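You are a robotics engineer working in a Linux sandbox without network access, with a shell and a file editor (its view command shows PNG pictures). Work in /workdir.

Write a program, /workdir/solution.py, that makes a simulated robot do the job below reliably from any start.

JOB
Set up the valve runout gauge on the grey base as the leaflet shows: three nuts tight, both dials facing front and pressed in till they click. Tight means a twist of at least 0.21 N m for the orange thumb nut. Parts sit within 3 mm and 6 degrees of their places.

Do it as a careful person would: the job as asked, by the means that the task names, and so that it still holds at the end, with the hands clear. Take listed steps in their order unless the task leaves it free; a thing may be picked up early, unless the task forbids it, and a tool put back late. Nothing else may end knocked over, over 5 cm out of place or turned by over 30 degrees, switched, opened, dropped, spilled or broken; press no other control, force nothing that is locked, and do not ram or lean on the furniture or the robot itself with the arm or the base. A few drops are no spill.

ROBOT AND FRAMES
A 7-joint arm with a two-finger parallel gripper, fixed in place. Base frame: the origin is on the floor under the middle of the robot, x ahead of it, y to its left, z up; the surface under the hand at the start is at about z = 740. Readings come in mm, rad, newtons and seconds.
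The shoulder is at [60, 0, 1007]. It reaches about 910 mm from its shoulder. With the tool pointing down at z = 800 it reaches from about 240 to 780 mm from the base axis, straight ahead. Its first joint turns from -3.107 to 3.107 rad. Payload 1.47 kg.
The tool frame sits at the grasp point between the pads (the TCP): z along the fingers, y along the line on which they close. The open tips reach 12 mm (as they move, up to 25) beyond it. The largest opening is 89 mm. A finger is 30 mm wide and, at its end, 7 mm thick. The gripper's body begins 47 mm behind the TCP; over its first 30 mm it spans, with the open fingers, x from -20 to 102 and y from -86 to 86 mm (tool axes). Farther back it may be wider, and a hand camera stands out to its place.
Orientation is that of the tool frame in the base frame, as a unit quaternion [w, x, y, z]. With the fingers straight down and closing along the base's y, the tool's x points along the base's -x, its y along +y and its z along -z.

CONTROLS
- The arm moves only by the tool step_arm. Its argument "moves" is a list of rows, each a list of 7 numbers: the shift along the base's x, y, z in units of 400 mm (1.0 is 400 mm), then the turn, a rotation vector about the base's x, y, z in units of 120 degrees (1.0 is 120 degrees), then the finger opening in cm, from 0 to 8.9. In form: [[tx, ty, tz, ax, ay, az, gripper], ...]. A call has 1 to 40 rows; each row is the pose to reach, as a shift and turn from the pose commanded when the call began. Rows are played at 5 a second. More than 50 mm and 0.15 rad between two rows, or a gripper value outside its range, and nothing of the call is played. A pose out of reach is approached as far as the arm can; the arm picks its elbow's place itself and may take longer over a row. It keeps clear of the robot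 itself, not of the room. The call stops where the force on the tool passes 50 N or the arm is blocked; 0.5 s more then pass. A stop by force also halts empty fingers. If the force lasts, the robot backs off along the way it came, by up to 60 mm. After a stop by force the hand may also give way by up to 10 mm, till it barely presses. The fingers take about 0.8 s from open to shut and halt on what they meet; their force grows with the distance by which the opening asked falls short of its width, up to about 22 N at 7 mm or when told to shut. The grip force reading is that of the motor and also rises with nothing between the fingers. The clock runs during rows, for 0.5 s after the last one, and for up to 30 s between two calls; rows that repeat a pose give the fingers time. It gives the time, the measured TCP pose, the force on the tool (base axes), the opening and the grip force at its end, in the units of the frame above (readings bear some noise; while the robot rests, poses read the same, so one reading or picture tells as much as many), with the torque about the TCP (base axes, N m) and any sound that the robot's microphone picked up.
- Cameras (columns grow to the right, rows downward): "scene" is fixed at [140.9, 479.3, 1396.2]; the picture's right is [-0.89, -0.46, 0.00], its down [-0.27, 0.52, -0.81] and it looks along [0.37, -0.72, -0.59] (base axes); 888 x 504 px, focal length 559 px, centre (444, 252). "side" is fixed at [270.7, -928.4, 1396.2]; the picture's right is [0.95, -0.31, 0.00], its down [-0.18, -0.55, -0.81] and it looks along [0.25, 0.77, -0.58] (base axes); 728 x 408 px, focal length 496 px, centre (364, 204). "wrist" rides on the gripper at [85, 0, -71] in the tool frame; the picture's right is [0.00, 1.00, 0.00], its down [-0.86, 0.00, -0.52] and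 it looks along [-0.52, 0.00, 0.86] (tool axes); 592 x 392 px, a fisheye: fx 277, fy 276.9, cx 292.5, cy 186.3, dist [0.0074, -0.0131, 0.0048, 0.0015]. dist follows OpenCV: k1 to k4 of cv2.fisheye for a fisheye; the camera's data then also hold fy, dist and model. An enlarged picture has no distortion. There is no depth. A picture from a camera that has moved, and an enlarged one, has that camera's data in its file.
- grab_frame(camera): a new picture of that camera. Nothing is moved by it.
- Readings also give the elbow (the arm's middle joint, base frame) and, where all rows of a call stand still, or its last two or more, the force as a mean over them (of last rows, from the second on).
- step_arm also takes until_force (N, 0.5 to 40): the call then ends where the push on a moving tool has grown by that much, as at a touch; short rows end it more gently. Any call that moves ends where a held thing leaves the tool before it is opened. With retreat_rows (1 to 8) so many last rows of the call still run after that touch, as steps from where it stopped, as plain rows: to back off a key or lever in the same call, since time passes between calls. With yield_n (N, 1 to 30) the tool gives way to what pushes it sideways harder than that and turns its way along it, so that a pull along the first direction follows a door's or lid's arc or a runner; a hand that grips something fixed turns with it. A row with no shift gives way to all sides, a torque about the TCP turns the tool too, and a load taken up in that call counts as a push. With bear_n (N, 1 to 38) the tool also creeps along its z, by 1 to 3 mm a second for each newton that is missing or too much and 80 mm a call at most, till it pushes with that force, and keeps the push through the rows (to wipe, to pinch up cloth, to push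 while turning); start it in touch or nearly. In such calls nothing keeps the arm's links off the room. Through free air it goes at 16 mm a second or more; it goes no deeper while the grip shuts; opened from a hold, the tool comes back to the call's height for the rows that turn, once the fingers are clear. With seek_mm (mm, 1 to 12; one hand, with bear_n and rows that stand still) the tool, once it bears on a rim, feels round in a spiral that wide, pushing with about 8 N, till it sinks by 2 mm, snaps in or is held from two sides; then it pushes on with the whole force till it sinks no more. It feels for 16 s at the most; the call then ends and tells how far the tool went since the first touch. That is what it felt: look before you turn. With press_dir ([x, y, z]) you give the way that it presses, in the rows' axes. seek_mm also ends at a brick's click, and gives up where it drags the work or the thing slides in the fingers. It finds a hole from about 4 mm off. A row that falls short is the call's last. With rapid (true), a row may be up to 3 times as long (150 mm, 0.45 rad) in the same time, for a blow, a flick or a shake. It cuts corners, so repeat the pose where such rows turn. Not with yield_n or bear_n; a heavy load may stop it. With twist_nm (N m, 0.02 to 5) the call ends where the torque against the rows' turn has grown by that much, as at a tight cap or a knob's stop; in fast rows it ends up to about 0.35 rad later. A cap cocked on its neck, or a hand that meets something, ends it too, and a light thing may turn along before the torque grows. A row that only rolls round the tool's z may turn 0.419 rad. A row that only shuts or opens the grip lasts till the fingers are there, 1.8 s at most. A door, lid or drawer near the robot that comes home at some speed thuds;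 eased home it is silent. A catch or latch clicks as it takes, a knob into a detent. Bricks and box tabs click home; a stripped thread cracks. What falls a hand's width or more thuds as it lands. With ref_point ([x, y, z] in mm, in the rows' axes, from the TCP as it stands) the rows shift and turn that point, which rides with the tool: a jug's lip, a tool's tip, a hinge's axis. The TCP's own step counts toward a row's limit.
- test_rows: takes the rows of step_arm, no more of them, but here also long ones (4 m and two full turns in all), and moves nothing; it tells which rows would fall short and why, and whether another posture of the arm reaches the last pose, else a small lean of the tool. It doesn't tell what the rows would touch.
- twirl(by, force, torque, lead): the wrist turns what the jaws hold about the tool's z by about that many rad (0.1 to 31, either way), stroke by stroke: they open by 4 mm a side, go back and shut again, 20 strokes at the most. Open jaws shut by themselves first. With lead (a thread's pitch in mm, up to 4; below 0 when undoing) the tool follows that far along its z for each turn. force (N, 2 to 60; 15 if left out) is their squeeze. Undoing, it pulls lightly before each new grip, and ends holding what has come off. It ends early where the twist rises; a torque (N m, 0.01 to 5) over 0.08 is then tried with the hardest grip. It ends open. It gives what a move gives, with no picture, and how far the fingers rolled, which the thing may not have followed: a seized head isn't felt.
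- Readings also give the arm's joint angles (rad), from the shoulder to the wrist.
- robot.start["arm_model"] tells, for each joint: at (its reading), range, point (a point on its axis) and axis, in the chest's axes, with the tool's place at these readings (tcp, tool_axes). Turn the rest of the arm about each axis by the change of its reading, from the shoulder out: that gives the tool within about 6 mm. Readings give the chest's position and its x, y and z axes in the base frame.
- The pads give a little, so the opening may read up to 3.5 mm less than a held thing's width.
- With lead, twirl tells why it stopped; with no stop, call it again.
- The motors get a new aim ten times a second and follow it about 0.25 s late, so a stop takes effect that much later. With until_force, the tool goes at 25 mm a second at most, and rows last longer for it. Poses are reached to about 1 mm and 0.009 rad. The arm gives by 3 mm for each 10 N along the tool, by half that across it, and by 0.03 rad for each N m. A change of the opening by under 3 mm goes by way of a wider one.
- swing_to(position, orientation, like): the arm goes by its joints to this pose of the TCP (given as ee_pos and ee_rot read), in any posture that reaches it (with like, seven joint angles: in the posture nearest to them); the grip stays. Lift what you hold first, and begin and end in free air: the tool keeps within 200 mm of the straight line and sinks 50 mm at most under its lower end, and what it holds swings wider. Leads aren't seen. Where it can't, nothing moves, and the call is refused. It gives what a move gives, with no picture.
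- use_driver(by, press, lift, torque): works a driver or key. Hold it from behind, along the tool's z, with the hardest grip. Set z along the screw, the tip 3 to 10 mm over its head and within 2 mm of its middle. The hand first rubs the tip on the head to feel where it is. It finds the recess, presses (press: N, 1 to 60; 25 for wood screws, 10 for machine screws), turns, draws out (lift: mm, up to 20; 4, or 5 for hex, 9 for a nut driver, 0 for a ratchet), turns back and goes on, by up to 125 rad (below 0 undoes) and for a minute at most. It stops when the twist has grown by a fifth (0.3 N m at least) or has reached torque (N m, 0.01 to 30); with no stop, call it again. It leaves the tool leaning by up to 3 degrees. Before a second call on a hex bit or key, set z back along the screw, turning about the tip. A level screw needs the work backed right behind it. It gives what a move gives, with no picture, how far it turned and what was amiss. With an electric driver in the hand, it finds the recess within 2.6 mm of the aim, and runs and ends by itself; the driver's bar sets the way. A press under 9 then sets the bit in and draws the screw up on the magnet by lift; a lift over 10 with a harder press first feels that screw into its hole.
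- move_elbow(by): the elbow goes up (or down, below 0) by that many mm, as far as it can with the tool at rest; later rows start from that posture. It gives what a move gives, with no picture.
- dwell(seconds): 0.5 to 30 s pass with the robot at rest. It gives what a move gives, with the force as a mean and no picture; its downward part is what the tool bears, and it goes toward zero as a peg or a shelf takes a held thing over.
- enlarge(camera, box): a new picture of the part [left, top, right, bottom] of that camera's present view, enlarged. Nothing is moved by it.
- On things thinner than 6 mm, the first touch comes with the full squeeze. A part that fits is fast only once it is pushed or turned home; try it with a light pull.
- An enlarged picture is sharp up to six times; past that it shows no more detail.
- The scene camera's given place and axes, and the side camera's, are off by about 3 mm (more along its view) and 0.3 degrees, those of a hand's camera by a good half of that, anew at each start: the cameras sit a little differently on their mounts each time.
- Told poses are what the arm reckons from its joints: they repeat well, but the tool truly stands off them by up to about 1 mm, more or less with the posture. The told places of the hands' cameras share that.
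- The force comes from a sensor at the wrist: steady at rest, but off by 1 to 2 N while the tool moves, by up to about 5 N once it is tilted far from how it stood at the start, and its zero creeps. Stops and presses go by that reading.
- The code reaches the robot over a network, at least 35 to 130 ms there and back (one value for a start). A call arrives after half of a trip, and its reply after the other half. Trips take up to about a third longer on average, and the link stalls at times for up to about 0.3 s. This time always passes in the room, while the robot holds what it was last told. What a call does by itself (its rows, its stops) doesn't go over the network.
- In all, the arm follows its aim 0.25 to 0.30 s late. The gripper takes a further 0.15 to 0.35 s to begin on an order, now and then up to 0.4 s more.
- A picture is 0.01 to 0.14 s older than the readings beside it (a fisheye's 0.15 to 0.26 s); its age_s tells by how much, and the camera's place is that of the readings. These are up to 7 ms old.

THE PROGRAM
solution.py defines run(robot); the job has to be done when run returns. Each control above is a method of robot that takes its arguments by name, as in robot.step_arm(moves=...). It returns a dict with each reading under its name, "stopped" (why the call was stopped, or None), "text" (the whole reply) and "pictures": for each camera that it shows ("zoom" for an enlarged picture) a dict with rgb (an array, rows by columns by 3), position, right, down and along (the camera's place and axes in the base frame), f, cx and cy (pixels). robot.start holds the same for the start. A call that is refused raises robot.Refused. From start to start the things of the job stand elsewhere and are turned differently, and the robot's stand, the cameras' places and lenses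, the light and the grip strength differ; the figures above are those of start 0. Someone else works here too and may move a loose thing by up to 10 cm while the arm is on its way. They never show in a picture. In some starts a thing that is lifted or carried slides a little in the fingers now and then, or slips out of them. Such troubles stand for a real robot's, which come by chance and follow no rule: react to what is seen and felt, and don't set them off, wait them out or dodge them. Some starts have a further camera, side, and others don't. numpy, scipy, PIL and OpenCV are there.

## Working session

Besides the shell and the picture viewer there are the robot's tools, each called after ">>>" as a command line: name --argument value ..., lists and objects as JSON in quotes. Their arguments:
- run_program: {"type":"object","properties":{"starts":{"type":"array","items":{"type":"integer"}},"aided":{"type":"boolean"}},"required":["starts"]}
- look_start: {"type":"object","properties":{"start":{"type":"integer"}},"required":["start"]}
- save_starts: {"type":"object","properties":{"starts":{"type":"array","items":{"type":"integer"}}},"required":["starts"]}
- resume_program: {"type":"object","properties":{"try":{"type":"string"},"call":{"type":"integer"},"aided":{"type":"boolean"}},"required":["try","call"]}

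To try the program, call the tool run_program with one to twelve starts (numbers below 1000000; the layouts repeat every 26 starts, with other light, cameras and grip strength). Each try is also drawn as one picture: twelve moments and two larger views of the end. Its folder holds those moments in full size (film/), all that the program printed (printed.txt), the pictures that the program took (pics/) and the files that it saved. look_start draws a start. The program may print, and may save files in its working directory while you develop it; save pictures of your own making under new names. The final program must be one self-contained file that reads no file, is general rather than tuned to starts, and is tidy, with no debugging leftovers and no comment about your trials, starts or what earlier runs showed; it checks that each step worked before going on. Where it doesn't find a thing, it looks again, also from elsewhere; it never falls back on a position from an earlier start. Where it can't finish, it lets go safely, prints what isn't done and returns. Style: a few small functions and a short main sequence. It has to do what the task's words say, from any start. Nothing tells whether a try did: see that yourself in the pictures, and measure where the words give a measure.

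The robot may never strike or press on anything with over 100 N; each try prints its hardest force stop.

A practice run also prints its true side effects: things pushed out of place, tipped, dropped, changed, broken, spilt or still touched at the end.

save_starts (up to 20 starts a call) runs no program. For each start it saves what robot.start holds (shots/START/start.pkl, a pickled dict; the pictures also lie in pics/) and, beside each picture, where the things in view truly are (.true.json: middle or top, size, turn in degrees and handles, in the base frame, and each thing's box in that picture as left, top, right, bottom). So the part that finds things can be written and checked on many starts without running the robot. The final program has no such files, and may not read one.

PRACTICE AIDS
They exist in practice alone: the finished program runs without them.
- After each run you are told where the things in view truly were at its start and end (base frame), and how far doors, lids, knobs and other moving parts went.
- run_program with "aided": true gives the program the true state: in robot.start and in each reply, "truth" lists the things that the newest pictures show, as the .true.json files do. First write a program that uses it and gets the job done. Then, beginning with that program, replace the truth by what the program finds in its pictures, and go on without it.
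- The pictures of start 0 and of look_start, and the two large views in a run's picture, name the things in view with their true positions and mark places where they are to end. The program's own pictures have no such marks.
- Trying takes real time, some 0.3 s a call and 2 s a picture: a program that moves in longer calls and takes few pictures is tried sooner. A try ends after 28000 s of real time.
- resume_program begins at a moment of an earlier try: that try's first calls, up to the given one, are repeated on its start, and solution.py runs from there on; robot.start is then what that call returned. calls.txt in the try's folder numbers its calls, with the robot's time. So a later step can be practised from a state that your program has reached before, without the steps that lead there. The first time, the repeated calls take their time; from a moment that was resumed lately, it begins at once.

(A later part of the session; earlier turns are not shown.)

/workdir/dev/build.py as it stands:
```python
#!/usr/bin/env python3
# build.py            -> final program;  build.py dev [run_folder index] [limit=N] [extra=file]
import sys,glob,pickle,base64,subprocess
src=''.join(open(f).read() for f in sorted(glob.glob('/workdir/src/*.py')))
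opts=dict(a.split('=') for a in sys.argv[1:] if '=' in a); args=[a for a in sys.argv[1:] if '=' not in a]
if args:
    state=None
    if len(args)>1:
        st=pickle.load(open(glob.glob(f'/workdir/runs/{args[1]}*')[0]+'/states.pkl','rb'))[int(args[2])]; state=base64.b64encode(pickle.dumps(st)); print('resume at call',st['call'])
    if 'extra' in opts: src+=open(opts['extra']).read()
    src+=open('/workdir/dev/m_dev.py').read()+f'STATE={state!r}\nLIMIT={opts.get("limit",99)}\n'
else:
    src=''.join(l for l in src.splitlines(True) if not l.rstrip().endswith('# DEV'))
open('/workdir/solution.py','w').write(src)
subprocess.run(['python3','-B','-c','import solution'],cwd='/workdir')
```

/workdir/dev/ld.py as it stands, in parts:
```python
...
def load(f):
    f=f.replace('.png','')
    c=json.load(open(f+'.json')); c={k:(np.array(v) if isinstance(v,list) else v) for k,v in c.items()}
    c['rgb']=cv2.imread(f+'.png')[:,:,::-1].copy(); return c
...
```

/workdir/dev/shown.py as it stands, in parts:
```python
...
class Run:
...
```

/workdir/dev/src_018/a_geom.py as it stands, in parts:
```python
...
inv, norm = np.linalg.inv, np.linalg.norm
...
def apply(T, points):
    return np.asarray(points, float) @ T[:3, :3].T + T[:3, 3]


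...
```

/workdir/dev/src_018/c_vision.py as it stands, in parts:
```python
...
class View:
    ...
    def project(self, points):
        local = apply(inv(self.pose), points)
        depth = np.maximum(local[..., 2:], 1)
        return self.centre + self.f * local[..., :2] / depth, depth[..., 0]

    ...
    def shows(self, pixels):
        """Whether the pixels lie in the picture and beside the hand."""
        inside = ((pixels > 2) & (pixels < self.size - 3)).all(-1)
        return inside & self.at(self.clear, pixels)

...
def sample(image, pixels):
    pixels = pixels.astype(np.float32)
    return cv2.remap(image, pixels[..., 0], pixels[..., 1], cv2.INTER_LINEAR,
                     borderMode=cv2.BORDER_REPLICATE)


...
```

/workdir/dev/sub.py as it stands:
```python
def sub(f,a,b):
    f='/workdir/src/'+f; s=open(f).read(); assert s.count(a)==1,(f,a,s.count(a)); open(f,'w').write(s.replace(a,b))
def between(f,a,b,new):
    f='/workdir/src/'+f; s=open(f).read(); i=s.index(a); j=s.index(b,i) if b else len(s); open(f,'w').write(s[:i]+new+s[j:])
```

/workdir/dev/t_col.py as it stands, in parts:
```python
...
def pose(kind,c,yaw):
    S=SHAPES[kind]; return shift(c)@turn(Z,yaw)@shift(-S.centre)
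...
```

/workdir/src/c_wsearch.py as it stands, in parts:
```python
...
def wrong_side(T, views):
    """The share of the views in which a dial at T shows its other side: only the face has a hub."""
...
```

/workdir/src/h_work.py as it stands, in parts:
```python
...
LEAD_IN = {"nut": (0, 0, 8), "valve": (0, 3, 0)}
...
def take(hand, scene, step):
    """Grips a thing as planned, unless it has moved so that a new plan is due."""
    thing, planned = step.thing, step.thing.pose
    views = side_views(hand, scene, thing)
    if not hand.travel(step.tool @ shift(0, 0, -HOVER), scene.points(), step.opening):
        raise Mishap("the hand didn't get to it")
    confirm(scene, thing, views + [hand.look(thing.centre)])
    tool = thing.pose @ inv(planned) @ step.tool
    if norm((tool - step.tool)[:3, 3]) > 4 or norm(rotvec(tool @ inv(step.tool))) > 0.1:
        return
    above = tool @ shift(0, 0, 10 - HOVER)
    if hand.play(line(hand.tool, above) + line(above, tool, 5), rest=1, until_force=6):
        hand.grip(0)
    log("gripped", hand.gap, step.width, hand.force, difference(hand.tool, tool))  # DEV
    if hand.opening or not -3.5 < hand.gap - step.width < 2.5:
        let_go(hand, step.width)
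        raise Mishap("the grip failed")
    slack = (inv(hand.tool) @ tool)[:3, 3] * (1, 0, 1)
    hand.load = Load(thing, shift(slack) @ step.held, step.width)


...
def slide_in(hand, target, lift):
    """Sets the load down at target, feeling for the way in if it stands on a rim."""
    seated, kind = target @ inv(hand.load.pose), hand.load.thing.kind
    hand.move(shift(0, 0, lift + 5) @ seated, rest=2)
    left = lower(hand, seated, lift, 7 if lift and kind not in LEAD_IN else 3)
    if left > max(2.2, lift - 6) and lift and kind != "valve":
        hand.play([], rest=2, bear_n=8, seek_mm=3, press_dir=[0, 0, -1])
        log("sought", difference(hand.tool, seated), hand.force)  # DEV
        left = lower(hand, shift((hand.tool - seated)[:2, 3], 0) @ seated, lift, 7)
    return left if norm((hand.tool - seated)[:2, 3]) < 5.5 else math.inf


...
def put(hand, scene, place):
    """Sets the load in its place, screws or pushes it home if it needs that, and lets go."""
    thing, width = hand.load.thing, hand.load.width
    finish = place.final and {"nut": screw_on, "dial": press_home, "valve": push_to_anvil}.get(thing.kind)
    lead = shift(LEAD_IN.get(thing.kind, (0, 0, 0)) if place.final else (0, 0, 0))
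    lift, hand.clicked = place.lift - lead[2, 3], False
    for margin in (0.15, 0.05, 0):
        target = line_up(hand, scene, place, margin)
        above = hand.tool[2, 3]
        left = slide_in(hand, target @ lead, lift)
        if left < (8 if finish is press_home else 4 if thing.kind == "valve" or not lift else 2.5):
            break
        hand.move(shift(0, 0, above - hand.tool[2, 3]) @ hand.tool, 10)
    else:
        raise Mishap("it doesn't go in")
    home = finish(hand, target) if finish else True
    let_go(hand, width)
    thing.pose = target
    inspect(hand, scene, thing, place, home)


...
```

View /tmp/a.png

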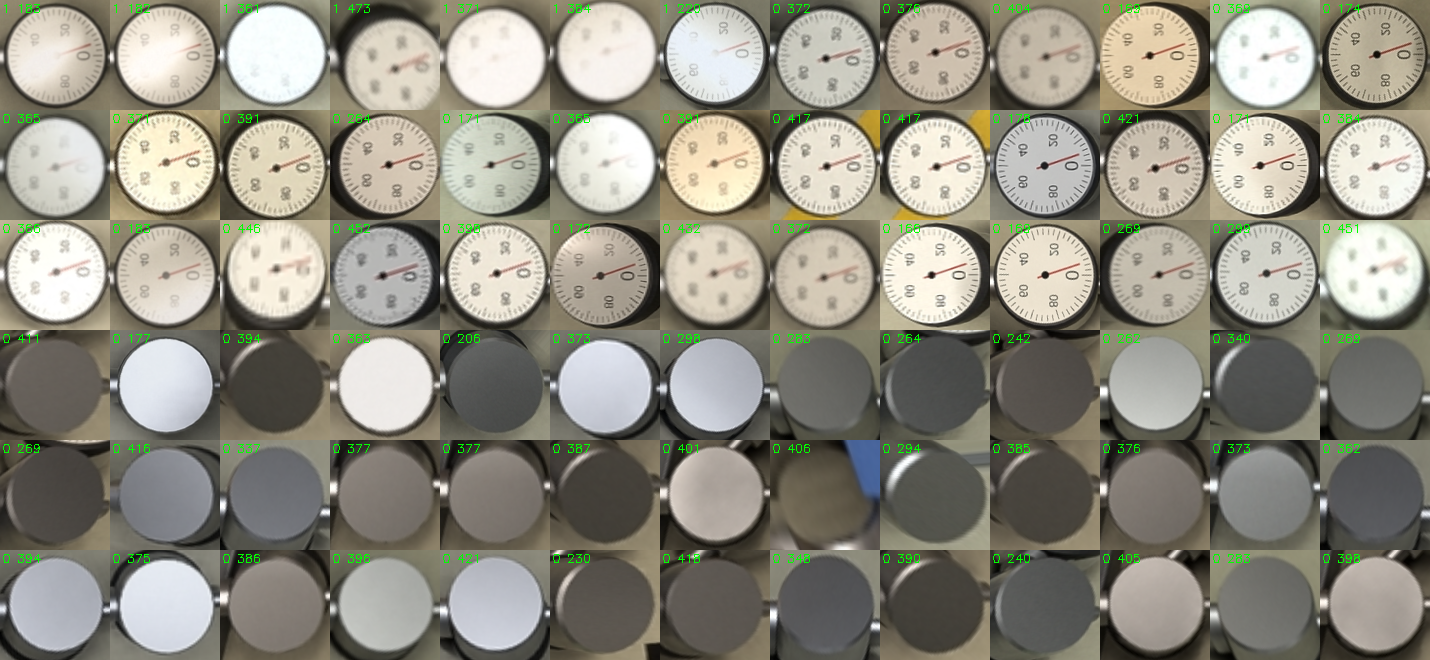

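```bash
cd /workdir/dev; cat > t_hub4.py <<'E'
from shown import *
D=pickle.load(open('hubs.pkl','rb'))
g=np.mgrid[-22:22:0.4,-22:22:0.4]; r=np.hypot(*g)
def feat(d):
    L=d['log'].mean(2)[::2,::2]; rr=r[::2,::2]
    h=int(round(11/0.8)); c=len(L)//2; P=np.ascontiguousarray(L[c-h:c+h+1,c-h:c+h+1])
    bh=cv2.morphologyEx(P,cv2.MORPH_BLACKHAT,np.ones((7,7)))[2:-2,2:-2]
    return np.percentile(bh,97),bh.max(),np.exp(np.median(P))-25
F={s:np.array([feat(d) for d in D if d['side']==s]) for s in(-1,1)}
np.set_printoptions(precision=3,suppress=True,linewidth=200)
for k in (0,1):
    print('face low',F[-1][np.argsort(F[-1][:,k])[:14]][:,[k,2]].T)
    print('back high',F[1][np.argsort(-F[1][:,k])[:14]][:,[k,2]].T)
E
python3 t_hub4.py
```

```text
face low [[  0.025   0.052   0.061   0.072   0.077   0.086   0.088   0.091   0.098   0.101   0.101   0.101   0.103   0.103]
 [252.371 246.835 240.16  240.74  222.331 238.187 235.773 253.205 250.004 250.472 252.267 145.015 237.444 147.113]]
back high [[  0.02    0.018   0.017   0.017   0.014   0.013   0.011   0.011   0.011   0.011   0.011   0.011   0.011   0.01 ]
 [ 83.932  85.976 108.335  62.356  67.99  160.454  76.475 145.35   82.045  65.129 164.328 168.404  85.744  66.924]]
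face low [[  0.045   0.088   0.095   0.13    0.142   0.147   0.148   0.151   0.159   0.166   0.178   0.185   0.187   0.197]
 [252.371 246.835 240.16  240.74  238.187 147.113 222.331 145.015 235.773 213.641 235.395 237.444 216.875 250.004]]
back high [[  0.057   0.049   0.031   0.026   0.024   0.023   0.02    0.019   0.018   0.018   0.017   0.017   0.017   0.016]
 [ 83.932  85.976  67.112  62.356 108.335  66.924  85.744 231.148 164.328  83.911 160.454  69.721  67.99  119.659]]
```

```bash
cd /workdir/dev; python3 - <<'E'
from sub import *
between('c_wsearch.py','def wrong_side','def judge','''def wrong_side(T, views):
    """The share of the views in which a dial at T shows its other side: only the face has print."""
    wrong, patch = [], np.mgrid[0:1, -11:11:0.8, -11:11:0.8][:, 0].transpose(1, 2, 0)
    for view in views:
        sight = apply(inv(T), view.pose[:3, 3])
        pixels = view.project(apply(T, patch + 8.4 * np.sign(sight[0]) * X))[0]
        if abs(sight[0]) > 0.4 * norm(sight) and view.shows(pixels).all():
            ink = cv2.morphologyEx(sample(view.log, pixels).mean(2), cv2.MORPH_BLACKHAT, np.ones((7, 7)))
            wrong.append((np.percentile(ink[2:-2, 2:-2], 97) > 0.035) != (sight[0] < 0))
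    return np.mean(wrong or 0)


''')
E
grep -v "  \. " ../runs/020_start26/log.txt | awk '$1>=296' | cut -c1-200 | grep -v " look" | head -40; awk '$1>=338 && $1<=347' ../runs/020_start26/log.txt | cut -c1-330; python3 shown.py 020_start26 298 020_start31 89 88 101 109
```

```text
296 inspect 0.98 [0.08 -0.20 0.02 | 0.03 0.01 0.01]
296 === state 15 dial real 1540 MB 288
296 plan dial 21.82 steps 2 tested 31 w 42 52.00 polar [-11. -28.  21.] [ -46.  -39. -130.] grip [24.  0.  4.]
296 plan dial 16.11 steps 2 tested 23 w 42 52.00 polar [-52.  26. 116.] [ -32.  -32. -135.] grip [18.  0.  6.]
298 confirm dial 0.67 [1.96 1.49 -0.16 | 0.01 -0.10 -2.48]
298 MISHAP it isn't where it was seen
298 === state 16 dial real 1550 MB 355
316 found holder 0.96 <[ 498.5 -424.5  740. ] [ 0.  -0.4  0.1]>
316 found rest 0.94 <[734.8  -6.4 740. ] [ 0.  -0.  -6.7]>
316 found dial 0.97 <[ 433.5 -296.3  748.2] [-19.3  88.5  19.3]>
316 found dial 0.94 <[ 562.8 -298.8  749.2] [-39.8 -83.6 -39.7]>
316 clutter 1449
316 plan dial 11.43 steps 1 tested 2 w 42 52.00 polar [-27.  14. 117.] [ 22. -56. 159.] grip [-23.   0.   1.]
316 plan dial 20.46 steps 2 tested 9 w 42 52.00 polar [-16. -42.  20.] [-42.  15. -70.] grip [20.  0.  8.]
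319 confirm dial 0.97 [0.29 -0.86 0.06 | 0.04 -0.15 -0.95]
321 gripped 41.70 42 [ 0.2 -0.3  0.4] [-0.23 -0.34 0.16 | -0.25 0.30 -0.19]
323 held 0.94 [0.14 0.24 0.60 | 0.33 -0.10 0.41]
326 held 0.96 [0.07 0.11 -1.35 | -0.17 0.24 -0.70]
326 owner 1.00 [0.16 0.08 0.04 | -0.00 -0.00 -0.54]
328 lowered [0.87 0.33 -0.03 | -0.14 -0.44 0.08] [-1.   0.9  5.1]
331 inspect 1.00 [-0.01 0.01 -0.08 | -0.14 0.61 -0.32]
331 === state 17 dial real 1664 MB 355
331 plan dial 20.46 steps 2 tested 9 w 42 52.00 polar [-16. -42.  20.] [-42.  15. -70.] grip [20.  0.  8.]
333 confirm dial 0.94 [-0.05 -0.10 -0.36 | 0.38 0.37 -1.05]
335 gripped 41.20 42 [-0.1 -0.8  0.5] [0.17 0.34 -0.54 | -0.16 0.06 -0.30]
337 held 0.98 [-0.24 0.25 0.35 | 0.26 -0.20 0.37]
343 MISHAP the hand didn't get to its place
343 === state 18 dial real 1693 MB 355
343 plan dial 6.10 steps 1 tested 2 w 42.00 52.00 polar [-31. -11. -30.] [-42.  15. -70.] grip [20.  0.  9.]
368 found holder 0.97 <[ 498.6 -424.4  739.9] [ 0.1 -0.6  0.1]>
368 found rest 0.94 <[734.9  -6.1 740. ] [ 0.  -0.1 -6.6]>
368 found dial 0.90 <[485.7   1.4 749. ] [-42.7 -82.5 -42.6]>
368 clutter 1460
368 plan dial 19.84 steps 2 tested 46 w 42 52.00 polar [-25. -17.  55.] [ -46.  -39. -130.] grip [22.  0.  2.]
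370 confirm dial 0.90 [-0.24 -0.39 -0.49 | 0.11 0.09 -0.48]
372 gripped 39.50 42 [-1.6  0.1  4.6] [0.66 0.63 1.26 | 0.02 0.06 -0.22]
374 held 0.90 [-0.59 0.57 0.93 | 0.32 1.35 -0.15]
378 held 0.87 [1.07 -0.50 -0.55 | 0.77 0.13 -0.45]
378 owner 0.95 [-0.52 -0.41 0.10 | -0.02 0.01 -0.10]
380 lowered [0.04 -1.20 0.53 | 0.01 0.01 0.04] [-0.4  0.1  1.2]
338    . step_arm 2  t 1209.90 [557.9, -291.3, 892.9] F [0.0, -1.1, -0.5] T [0.16, 0.06, 0.1] gap 41.20 q [ 0.3  0.5 -0.6  1.9  2.3 -0.3 -1.7] 
339    . step_arm 21  t 1212.40 [535.9, -342.3, 893.1] F [0.4, -0.8, -0.6] T [0.12, 0.04, -0.06] gap 40.90 q [-0.6  1.1  0.7  0.8  1.9 -1.5 -3.1] out of reach, approached as far as the arm can: row 9 (row 9: joint 7 at its end (1 is at the shoulder); short by 5.0 mm and 0.105 rad)
340    . step_arm 5  t 1213.30 [534.6, -341.9, 917.7] F [0.6, -0.5, -0.5] T [0.09, 0.06, -0.07] gap 40.90 q [-0.7  1.2  1.1  0.8  1.6 -1.7 -3.1] out of reach, approached as far as the arm can: row 1 (row 1: joint 6, 7 at its end (1 is at the shoulder); short by 11.0 mm and 0.0 rad)
341    . step_arm 14  t 1214.20 [534.0, -341.2, 917.3] F [0.5, -0.6, -0.6] T [0.09, 0.06, -0.06] gap 40.90 q [-0.7  1.2  1.1  0.8  1.7 -1.7 -3.1] out of reach, approached as far as the arm can: row 1 (row 1: joint 6, 7 at its end (1 is at the shoulder); short by 6.0 mm and 0.122 rad)
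342    . step_arm 4  t 1215.00 [532.4, -340.8, 927.0] F [0.6, -0.7, -0.6] T [0.1, 0.07, -0.08] gap 40.90 q [-0.7  1.2  1.1  0.8  1.7 -1.7 -3.1] out of reach, approached as far as the arm can: row 1 (row 1: joint 6, 7 at its end (1 is at the shoulder); short by 32.0 mm and 0.0 rad)
343    . step_arm 14  t 1215.80 [531.7, -340.3, 927.0] F [0.7, -0.5, -0.4] T [0.1, 0.08, -0.07] gap 40.90 q [-0.7  1.2  1.1  0.8  1.7 -1.7 -3.1] out of reach, approached as far as the arm can: row 1 (row 1: joint 6, 7 at its end (1 is at the shoulder); short by 6.0 mm and 0.122 rad)
343 MISHAP the hand didn't get to its place
343 === state 18 dial real 1693 MB 355
343 plan dial 6.10 steps 1 tested 2 w 42.00 52.00 polar [-31. -11. -30.] [-42.  15. -70.] grip [20.  0.  9.]
344    . step_arm 18  t 1220.00 [511.6, 17.4, 822.2] F [0.8, -0.9, -0.6] T [0.13, 0.1, -0.1] gap 40.90 q [-0.   1.   0.6  1.4  2.2 -1.5 -2.2] 
345    . step_arm 17 {'until_force': 4} t 1223.80 [512.2, 17.2, 796.9] F [0.8, -0.9, -0.6] T [0.14, 0.1, -0.09] gap 38.90 q [-0.   1.   0.6  1.4  2.2 -1.4 -2.2] stopped in row 16: FORCE
346    . step_arm 3  t 1225.40 [512.2, 17.5, 796.8] F [0.3, -0.4, 0.1] T [0.06, 0.05, -0.04] gap 52.10 q [-0.   1.   0.6  1.4  2.2 -1.4 -2.2] 
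347    . step_arm 7  t 1227.40 [520.9, 48.9, 847.3] F [0.5, -0.6, 0.2] T [0.09, 0.06, -0.06] gap 52.10 q [ 0.   1.   0.6  1.3  2.2 -1.6 -2.2] Traceback (most recent call last):
  File "/workdir/dev/shown.py", line 16, in <module>
    c=int(a); v=r.view(c); items=[(SHAPES[k],T) for _,k,T in r.V[c]['draw']]
                ~~~~~~^^^
  File "/workdir/dev/shown.py", line 11, in view
    V=s.V[c]; v=mkview(s.pics[c],V['gap'],balance=V['balance'],tool=V['tool']); v.pose=V['pose']; return v
      ~~~^^^
KeyError: 88
```

```bash
cd /workdir/dev; awk '$1>=73 && $1<=120' ../runs/020_start31/log.txt | cut -c1-230 | sed 's/ T \[[^]]*\]//; s/ q \[[^]]*\]//'
```

```text
73 look
73 inspect 0.96 [-0.18 -0.07 -0.36 | 0.11 0.05 -0.31]
73 === state 3 valve real 351 MB 246
73 plan valve 23.15 steps 2 tested 19 w 7 17.00 polar [ -1. -31. -76.] [ -7.   5. 125.] grip [-0. 21. 22.]
74    . step_arm 2  t 182.40 [678.9, -26.1, 900.8] F [0.0, 0.5, -0.4] gap 23.60 
75    . step_arm 14  t 185.80 [711.9, 277.7, 876.8] F [0.0, 0.2, 0.4] gap 88.80 
76 look
77    . step_arm 20  t 190.40 [719.6, 278.7, 824.7] F [0.2, 0.2, 0.3] gap 16.40 
78 look
78 confirm valve 1.03 [-0.24 0.67 -1.64 | -0.68 -0.03 -0.13]
79    . step_arm 12 {'until_force': 6} t 193.80 [747.8, 291.1, 770.3] F [0.3, 0.3, 0.3] gap 16.40 
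80    . step_arm 3  t 195.60 [747.8, 291.0, 770.5] F [0.5, 0.3, 0.6] gap 6.80 
80 gripped 6.80 7 [0.5 0.3 0.6] [-0.04 -0.27 -0.46 | 0.17 -0.24 0.33]
81    . step_arm 13 {'until_force': 15} t 198.80 [748.1, 291.1, 818.8] F [0.1, 0.2, -0.5] gap 6.80 
82    . step_arm 1  t 199.80 [747.7, 290.9, 843.6] F [0.1, 0.2, -0.2] gap 6.80 
83    . step_arm 31  t 206.60 [399.6, 240.4, 787.3] F [0.1, 0.4, -0.7] gap 6.80 
84 look
85    . step_arm 3  t 207.90 [400.0, 240.5, 780.0] F [0.0, 0.2, -0.6] gap 6.80 
86    . step_arm 6 {'until_force': 3} t 209.70 [400.3, 240.3, 773.7] F [0.4, 0.4, 0.1] gap 6.80 stopped in row 6: FORCE
86 lowered [0.30 -0.03 -1.27 | 0.31 -0.09 -0.07] [0.4 0.2 0.7]
87    . step_arm 3  t 211.30 [400.4, 240.4, 773.7] F [0.1, 0.4, 0.3] gap 17.20 
88    . step_arm 7  t 213.20 [400.8, 248.6, 833.3] F [0.1, 0.7, 0.3] gap 17.20 
89 look
89 inspect 0.86 [2.87 3.07 -0.01 | 0.00 0.00 -1.32]
89 === state 4 valve real 398 MB 246
89 plan valve 6.75 steps 1 tested 2 w 7 17.00 polar [ -7.   5. 125.] [-15.  -1.  85.] grip [ 0. 10. 19.]
90    . step_arm 2  t 214.40 [400.6, 249.4, 877.0] F [0.3, 0.3, 0.2] gap 17.20 
91    . step_arm 16  t 218.20 [436.8, 221.2, 875.8] F [0.0, 0.3, 0.1] gap 88.40 
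92 look
93    . step_arm 18  t 222.50 [403.1, 241.6, 830.9] F [0.0, 0.2, 0.4] gap 16.80 
94 look
94 confirm valve 0.94 [-0.51 -0.44 0.41 | -0.50 0.03 1.08]
95    . step_arm 13 {'until_force': 6} t 226.10 [402.8, 231.5, 770.7] F [0.1, 0.3, 0.5] gap 16.80 
96    . step_arm 3  t 227.80 [402.7, 231.5, 770.7] F [0.1, 0.6, 0.5] gap 6.80 
96 gripped 6.80 7 [0.1 0.6 0.5] [0.30 -0.61 -0.52 | 0.24 -0.07 -0.24]
97    . step_arm 13 {'until_force': 15} t 231.00 [402.5, 231.5, 819.1] F [0.0, 0.5, -0.6] gap 6.80 
98    . step_arm 2  t 232.10 [402.1, 231.2, 872.9] F [0.2, 0.3, -0.5] gap 6.80 
99    . step_arm 19  t 236.50 [678.4, -52.7, 822.2] F [-0.1, 0.3, -0.5] gap 6.80 
100 look
100 owner 0.94 [-0.12 -0.09 -0.32 | 0.03 -0.02 -0.06]
101    . step_arm 3  t 237.80 [677.9, -50.5, 814.8] F [0.1, 0.4, -0.5] gap 6.80 
102    . step_arm 12 {'until_force': 3} t 239.50 [678.3, -49.6, 808.9] F [-0.2, 0.4, -0.4] gap 6.80 stopped in row 6: FORCE
102 lowered [0.31 0.64 8.64 | 0.12 0.20 -0.41] [-0.3  0.   0.1]
103    . step_arm 9 {'until_force': 3} t 241.10 [678.5, -49.8, 805.8] F [0.3, 0.3, 0.5] gap 6.80 stopped in row 5: FORCE
103 lowered [0.25 -0.20 5.54 | -0.20 -0.06 0.11] [ 0.2 -0.1  1. ]
104    . step_arm 7 {'until_force': 3} t 242.40 [678.6, -49.9, 805.7] F [-0.2, 0.1, 0.6] gap 6.80 stopped in row 4: FORCE
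104 lowered [0.07 -0.09 5.44 | 0.20 0.18 0.08] [-0.3 -0.3  1.1]
105    . step_arm 2  t 243.40 [678.9, -49.7, 823.0] F [0.3, 0.5, -0.5] gap 6.80 
106    . step_arm 2  t 244.50 [678.2, -49.7, 871.7] F [0.2, 0.3, -0.4] gap 6.80 
107    . step_arm 8  t 246.70 [678.4, -53.8, 823.0] F [0.1, 0.4, -0.6] gap 6.80 
108 look
108 owner 0.94 [-0.07 0.12 -0.21 | 0.03 -0.02 -0.07]
109    . step_arm 3  t 248.00 [677.8, -49.3, 815.6] F [0.1, 0.5, -0.4] gap 6.80 
110    . step_arm 12 {'until_force': 3} t 250.00 [678.3, -49.6, 807.1] F [0.3, 0.3, 0.9] gap 6.80 stopped in row 7: FORCE
110 lowered [0.26 0.43 6.73 | -0.12 0.34 0.06] [ 0.2 -0.2  1.3]
111    . step_arm 8 {'until_force': 3} t 251.20 [678.1, -49.5, 807.2] F [-0.1, 0.3, 0.8] gap 6.80 stopped in row 3: FORCE
111 lowered [-0.23 0.13 6.83 | -0.37 -0.07 0.03] [-0.2 -0.2  1.2]
112    . step_arm 2  t 252.20 [677.8, -50.2, 822.8] F [0.3, 0.3, -0.6] gap 6.80 
113    . step_arm 2  t 253.30 [677.7, -50.1, 873.0] F [0.4, 0.6, -1.3] gap 6.80 
114    . step_arm 8  t 255.50 [678.8, -53.0, 822.4] F [0.1, 0.4, -0.4] gap 6.80 
115 look
115 owner 0.94 [-0.04 -0.33 -0.24 | 0.03 -0.02 -0.07]
116    . step_arm 3  t 256.80 [678.2, -50.3, 815.3] F [0.0, 0.3, -0.5] gap 6.80 
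117    . step_arm 12 {'until_force': 3} t 258.70 [678.3, -50.9, 807.3] F [0.3, 0.4, 0.5] gap 6.80 stopped in row 7: FORCE
117 lowered [0.24 -0.42 6.96 | 0.20 -0.16 -0.04] [0.3 0.1 1. ]
118    . step_arm 8 {'until_force': 3} t 259.80 [678.6, -50.8, 807.3] F [0.0, 0.4, 0.6] gap 6.80 stopped in row 3: FORCE
118 lowered [0.26 0.09 6.96 | -0.04 0.24 -0.09] [0.  0.1 1.1]
119    . step_arm 2  t 260.80 [677.7, -50.7, 822.5] F [0.2, 0.3, -0.5] gap 6.80 
119 MISHAP it doesn't go in
119 === state 5 valve real 471 MB 246
119 plan valve 4.79 steps 1 tested 2 w 7.00 17.00 polar [-15.  -1.  85.] [ -7.   5. 124.] grip [ 9.  9. 16.]
120    . step_arm 2  t 261.90 [677.5, -50.9, 872.5] F [0.0, 0.7, -1.1] gap 6.80 
```

```bash
cd /workdir/dev; Z=1 python3 shown.py 020_start26 298 020_start31 89 92 94 100 108; awk '$1>=120 && $1<=160' ../runs/020_start31/log.txt | grep -v "  \. \| look" | cut -c1-200
```

```text
142 found holder 0.96 <[ 524.1 -314.2  740.1] [-0.   0.1 33.5]>
142 found rest 0.94 <[703.3 141.8 740. ] [0.1 0.  0. ]>
142 found arm 1.00 <[469.6  93.6 740.1] [ -0.1   0.1 161.2]>
142 found arm 0.98 <[ 546.5 -164.4  740.2] [  0.    0.  -30.7]>
142 found nut 1.00 <[ 643.  -205.2  740.1] [ 0.  -0.  -0.1]>
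142 found nut 1.00 <[ 728.  -307.3  740. ] [ 0. -0. -0.]>
142 found nut 0.99 <[ 726.4 -212.2  740. ] [0. 0. 0.]>
142 found roller 0.96 <[539.  226.5 740. ] [-0.   0.  59.3]>
142 found brass 0.97 <[522.9   1.2 740.2] [-0.   0.   0.1]>
142 found dial 0.94 <[ 576.7 -288.   748.2] [-77.2  63.8  77.2]>
142 found dial 0.91 <[ 421.7 -136.1  748.3] [ 67.5  70.5 -67.5]>
142 found black 1.00 <[401.7 -13.7 740. ] [ 0. -0. -0.]>
142 found valve 1.06 <[400.  221.1 750.8] [  6.5 -29.9  -1.4]>
142 clutter 1193
142 plan valve 6.75 steps 1 tested 2 w 7 17.00 polar [ -7.   5. 124.] [-15.  -1.  85.] grip [ 0. 10. 19.]
146 confirm valve 0.98 [0.01 0.66 0.34 | -0.61 0.01 1.07]
148 gripped 6.80 7 [0.3 0.3 0.4] [0.64 0.19 0.08 | 0.13 -0.08 -0.08]
152 owner 0.95 [-0.15 -0.05 -0.32 | 0.02 -0.02 -0.03]
154 lowered [0.22 -0.54 3.83 | 0.04 -0.30 0.14] [-0.3 -0.2  1.2]
155 lowered [0.14 0.03 3.83 | 0.20 0.00 -0.06] [-0.2  0.2  1.3]
156 pushed [-0.20 -2.70 0.20 | -0.00 0.02 0.16] [0.2 1.1 0.2]
```

View /tmp/a.png

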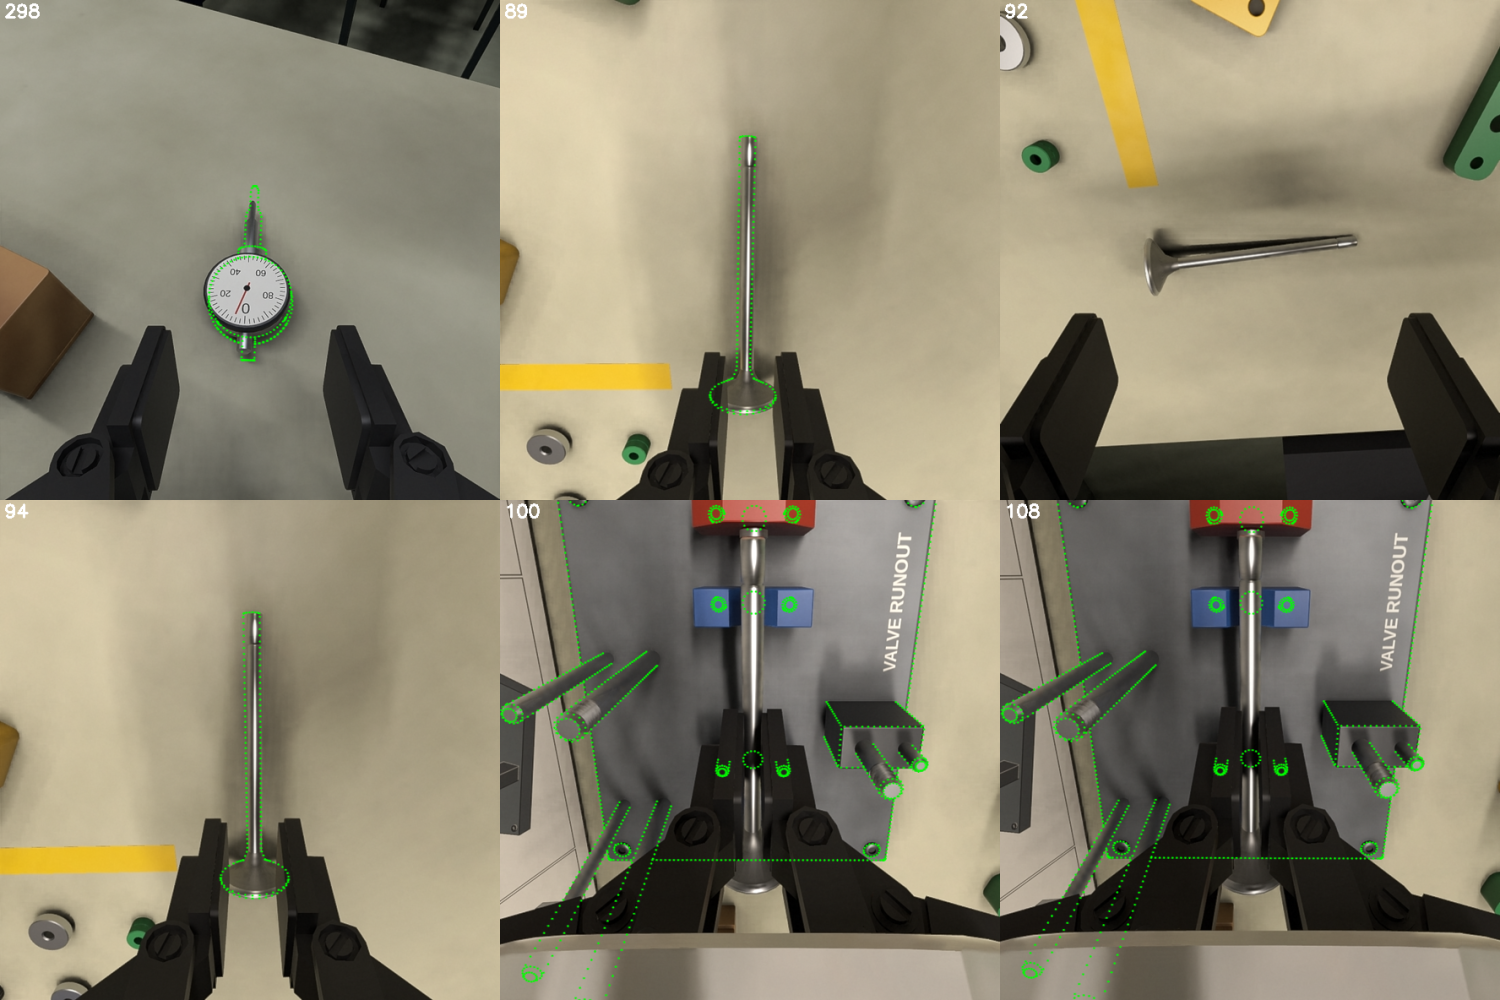

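```bash
cd /workdir/dev; python3 - <<'E'
from shown import *
np.set_printoptions(precision=1,suppress=True)
for name,cs in (('020_start31',(76,78,84,89,92,94,100,108,115,146,152,159,162)),):
    r=Run(name)
    for c in sorted(r.V):
        if c in cs or 143<c<165:
            V=r.V[c]
            t=[t for t in V['truth'] or [] if t['name']=='master valve']
            print(c,'tool',V['tool'][:3,3],V['tool'][:3,2].round(2),[(x['centre'],x['yaw'],x['tilt']) for x in t],[(w,T[:3,3],T[:3,1].round(2)) for w,k,T in V['draw'] if k in('valve','base')])
E
grep -h -A1 "owner" ../runs/020*/log.txt | head -0; for f in ../runs/020*/log.txt ../runs/018*/log.txt; do grep -B6 " pushed" $f | grep "lowered\|pushed" | cut -c1-60 | tr '\n' ' '; echo; done
```

```text
76 tool [711.9 277.7 876.8] [ 0.  0. -1.] [([757.0, 309.0, 751.0], 93.0, 7)] []
78 tool [719.6 278.7 824.7] [ 0.5  0.2 -0.9] [([757.0, 309.0, 751.0], 93.0, 7)] [('confirm', array([757.9, 310.6, 749.1]), array([ 0.1, -1. ,  0.1]))]
84 tool [399.6 240.4 787.3] [-0.  -0.1 -1. ] [([400.0, 223.0, 765.0], -90.0, 27)] []
89 tool [400.8 248.6 833.3] [-0.  -0.1 -1. ] [([401.0, 223.0, 751.0], -91.0, 21)] [('inspect', array([402.9, 224.5, 750.8]), array([0. , 1. , 0.1]))]
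92 tool [436.8 221.2 875.8] [-0.  0. -1.] [([401.0, 223.0, 751.0], -91.0, 21)] []
94 tool [403.1 241.6 830.9] [-0.  -0.1 -1. ] [([401.0, 223.0, 751.0], -91.0, 21)] [('confirm', array([402.4, 224.1, 751.2]), array([0. , 1. , 0.1]))]
100 tool [678.4 -52.7 822.2] [ 0.  -0.3 -1. ] [([679.0, -64.0, 801.0], -90.0, 18)] [('owner', array([678. , -24.7, 755.7]), array([0., 1., 0.]))]
108 tool [678.4 -53.8 823. ] [ 0.  -0.3 -1. ] [([678.0, -65.0, 800.0], -90.0, 16)] [('owner', array([678.1, -24.5, 755.8]), array([0., 1., 0.]))]
115 tool [678.8 -53.  822.4] [ 0.  -0.3 -1. ] [([679.0, -64.0, 797.0], -90.0, 15)] [('owner', array([678.1, -24.9, 755.8]), array([0., 1., 0.]))]
144 tool [433.4 218.5 876.8] [ 0.  0. -1.] [([399.0, 220.0, 751.0], -89.0, 23)] []
146 tool [400.1 237.7 829.9] [-0.  -0.1 -1. ] [([399.0, 220.0, 751.0], -89.0, 23)] [('confirm', array([400. , 221.7, 751.1]), array([-0. ,  1. ,  0.1]))]
152 tool [678.2 -51.8 823.2] [ 0.  -0.3 -1. ] [([678.0, -64.0, 802.0], -90.0, 17)] [('owner', array([678. , -24.6, 755.7]), array([-0.,  1.,  0.]))]
159 tool [678.1 -37.3 863.5] [-0.  -0.3 -1. ] [([678.0, -64.0, 782.0], -90.0, 15)] []
162 tool [711.9 -62.6 907.5] [ 0. -0. -1.] [([678.0, -64.0, 782.0], -90.0, 15)] [('inspect', array([678.3, -63.1, 781.6]), array([-0.,  1.,  0.]))]
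164 tool [537.4 224.  832.6] [-0.  0. -1.] [([678.0, -64.0, 782.0], -90.0, 15)] []
86 lowered [0.85 -0.50 0.56 | -0.17 0.17 -0.04] [-0.1 -0.2   87 pushed [-0.10 -3.70 -0.00 | -0.08 -0.08 0.00] [-0.2  0.7  
88 lowered [1.05 0.19 0.60 | 0.16 0.00 0.35] [-0.2  0.2  1.3 89 pushed [-0.50 -3.70 -0.20 | -0.16 -0.16 0.08] [ 0.4  1.   
89 lowered [0.03 -0.54 1.09 | -0.36 -0.22 0.08] [-0.4  0.1   90 pushed [0.20 -4.60 -0.30 | 0.16 0.00 0.00] [ 0.6  1.6 -1. 
91 lowered [1.21 0.23 0.56 | 0.08 0.23 -0.06] [ 0.5 -0.1  1. 92 pushed [-1.00 -3.40 -0.20 | 0.00 0.00 -0.00] [ 0.2  1.7 - 
154 lowered [0.22 -0.54 3.83 | 0.04 -0.30 0.14] [-0.3 -0.2   155 lowered [0.14 0.03 3.83 | 0.20 0.00 -0.06] [-0.2  0.2  1 156 pushed [-0.20 -2.70 0.20 | -0.00 0.02 0.16] [0.2 1.1 0.2 
235 lowered [0.39 0.53 1.32 | -0.24 -0.08 -0.13] [0.2 0.  0. 236 pushed [0.20 -5.10 0.20 | 0.00 0.00 0.08] [0.4 0.9 0. ] 
84 lowered [-0.32 -0.70 1.22 | 0.00 0.16 -0.32] [-0.5 -0.3   85 pushed [0.60 -4.00 -0.00 | -0.00 -0.16 0.00] [-0.3  1.7 - 
103 lowered [0.75 -0.69 0.06 | 0.16 -0.16 0.37] [0.4 0.4 1.  104 pushed [-0.70 -2.40 0.30 | -0.08 -0.08 -0.00] [ 0.1  0.8 
91 lowered [-0.22 -0.29 2.15 | 0.24 -0.40 -0.10] [-0.2 -0.1  92 lowered [0.23 -0.08 2.15 | 0.24 0.08 0.07] [-0.1 -0.5  1. 93 pushed [-0.30 -3.60 -0.20 | -0.49 -0.16 -0.08] [0.2 1.3 0 
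83 lowered [0.80 0.33 0.05 | 0.16 0.49 0.35] [0.5 0.2 0.4] 84 pushed [0.00 -3.90 -0.10 | -0.16 -0.16 0.00] [ 0.   1.1 - 
215 lowered [0.73 0.16 1.10 | -0.16 0.16 -0.11] [ 0.  -0.1   216 pushed [-0.50 -4.30 -0.40 | -0.00 -0.00 -0.00] [ 0.4  1. 
212 lowered [0.09 0.52 0.31 | 0.00 -0.16 0.08] [-0.4 -0.2  1 213 pushed [-0.20 -5.40 0.40 | 0.00 -0.00 0.00] [ 0.3  0.8 - 
396 lowered [0.21 0.48 1.02 | -0.09 0.24 -0.11] [-0.1 -0.4   397 pushed [-0.50 -5.20 0.40 | -0.08 -0.08 0.00] [ 0.2  1.1  
136 lowered [0.51 -0.42 -0.78 | 0.40 -0.08 0.12] [-0.3 -0.1  137 pushed [0.30 -4.90 -0.10 | 0.00 0.00 0.00] [-0.1  1.1 -0 
86 lowered [0.69 -0.27 0.18 | 0.08 0.24 -0.00] [0.  0.1 1.1] 87 pushed [-0.70 -3.30 -0.10 | 0.00 0.00 -0.00] [ 0.3  0.7 - 
86 lowered [0.87 -0.23 0.78 | -0.28 0.32 -0.09] [-0.2 -0.4   87 pushed [-0.20 -3.10 -0.10 | 0.07 -0.07 0.09] [ 0.1  1.  - 

154 lowered [1.32 0.38 -0.02 | 0.08 0.08 -0.25] [ 0.6 -0.4   155 pushed [-0.60 -1.50 -0.50 | -0.08 0.08 0.00] [ 0.7  0.   451 lowered [1.09 0.27 -0.13 | 0.32 0.00 -0.01] [-0.3  0.2   452 pushed [-0.90 -3.60 0.00 | 0.00 -0.00 -0.00] [ 0.7  1.   
```

```bash
cd /workdir/dev; python3 - <<'E'
from sub import *
sub('h_work.py','''7 if lift and kind not in LEAD_IN else 3)''','''7 if lift and kind != "nut" else 3)''')
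sub('h_work.py','''if left < (8 if finish is press_home else 4 if thing.kind == "valve" or not lift else 2.5):''','''if left < (8 if finish is press_home or thing.kind == "valve" else 2.5 if lift else 4):''')
sub('h_work.py','''not -3.5 < hand.gap''','''not -4.8 < hand.gap''')
E
cat t_survey2.py; time python3 t_survey2.py dial 020_start26:10:40:1 020_start30:10:32:1 020_start28:10:32:1 2>&1 | tail -20
```

```text
# t_survey2.py run:first:last:state kinds... : candidates in the survey views of a run
from shown import *
LIB['log']=lambda *a: None
def setup(spec):
    name,a,b,st=spec.split(':'); r=Run(name); S=pickle.load(open(r.f+'/states.pkl','rb'))[int(st)]
    things=[Thing(k,T) for k,T,_ in S['things']]
    for t,s in zip(things,S['things']): t.seated=s[2]
    scene=Scene(things[0]); scene.things=things
    return r,scene,[r.view(c) for c in sorted(r.V) if int(a)<=c<=int(b)]
if __name__=='__main__':
  ims=[]
  for spec in sys.argv[2:]:
    r,scene,vs=setup(spec); kind=sys.argv[1]; t0=time.time()
    scene.things=[t for t in scene.things if t.kind!=kind or t.seated]
    LIB['COUNTS'][kind]=len(scene.of_kind(kind))+3
    for s,t in candidates(kind,scene,vs,[],(USUAL,ANY_SIDE,ANYHOW)):
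        print(spec,'%.2f'%s,t.centre.round(),t.pose[2,:3].round(2))
        v=best_views(vs,t.centre,1)[0]; im=overlay(v,[(t.shape,t.pose)],crop=(370,370),scale=1.6); cv2.putText(im,'%.2f'%s,(5,20),0,0.7,(255,255,255),2); ims.append(im)
    print(round(time.time()-t0))
  grid(ims,min(len(ims),4),'/tmp/a.png')
020_start26:10:40:1 0.96 [ 419. -303.  749.] [-1.  0.  0.]
020_start26:10:40:1 0.92 [ 573. -311.  750.] [1.   0.03 0.  ]
020_start26:10:40:1 0.00 [ 500. -459.  795.] [0. 0. 1.]
180
020_start30:10:32:1 0.91 [ 418. -143.  749.] [-1.    0.03  0.  ]
020_start30:10:32:1 0.90 [538. -84. 749.] [-1.    0.01  0.02]
020_start30:10:32:1 0.00 [ 499. -361.  795.] [-0. -0.  1.]
194
020_start28:10:32:1 0.97 [ 618. -408.  748.] [-1.   -0.05  0.04]
020_start28:10:32:1 0.95 [505.  72. 750.] [-1.   -0.01  0.02]
020_start28:10:32:1 0.00 [ 500. -311.  795.] [0. 0. 1.]
193
real	9m30.046s
user	9m31.306s
sys	0m0.275s
```

```bash
cd /workdir; grep -n "BLACKHAT\|4.8 <\|kind != \"nut\" else 3\|thing.kind == \"valve\" else 2.5" src/*.py; python3 dev/build.py dev; tail -2 solution.py
```

```text
src/c_wsearch.py:150:            ink = cv2.morphologyEx(sample(view.log, pixels).mean(2), cv2.MORPH_BLACKHAT, np.ones((7, 7)))
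src/h_work.py:82:    if hand.opening or not -4.8 < hand.gap - step.width < 2.5:
src/h_work.py:146:    left = lower(hand, seated, lift, 7 if lift and kind != "nut" else 3)
src/h_work.py:230:        if left < (8 if finish is press_home or thing.kind == "valve" else 2.5 if lift else 4):
STATE=None
LIMIT=99
```

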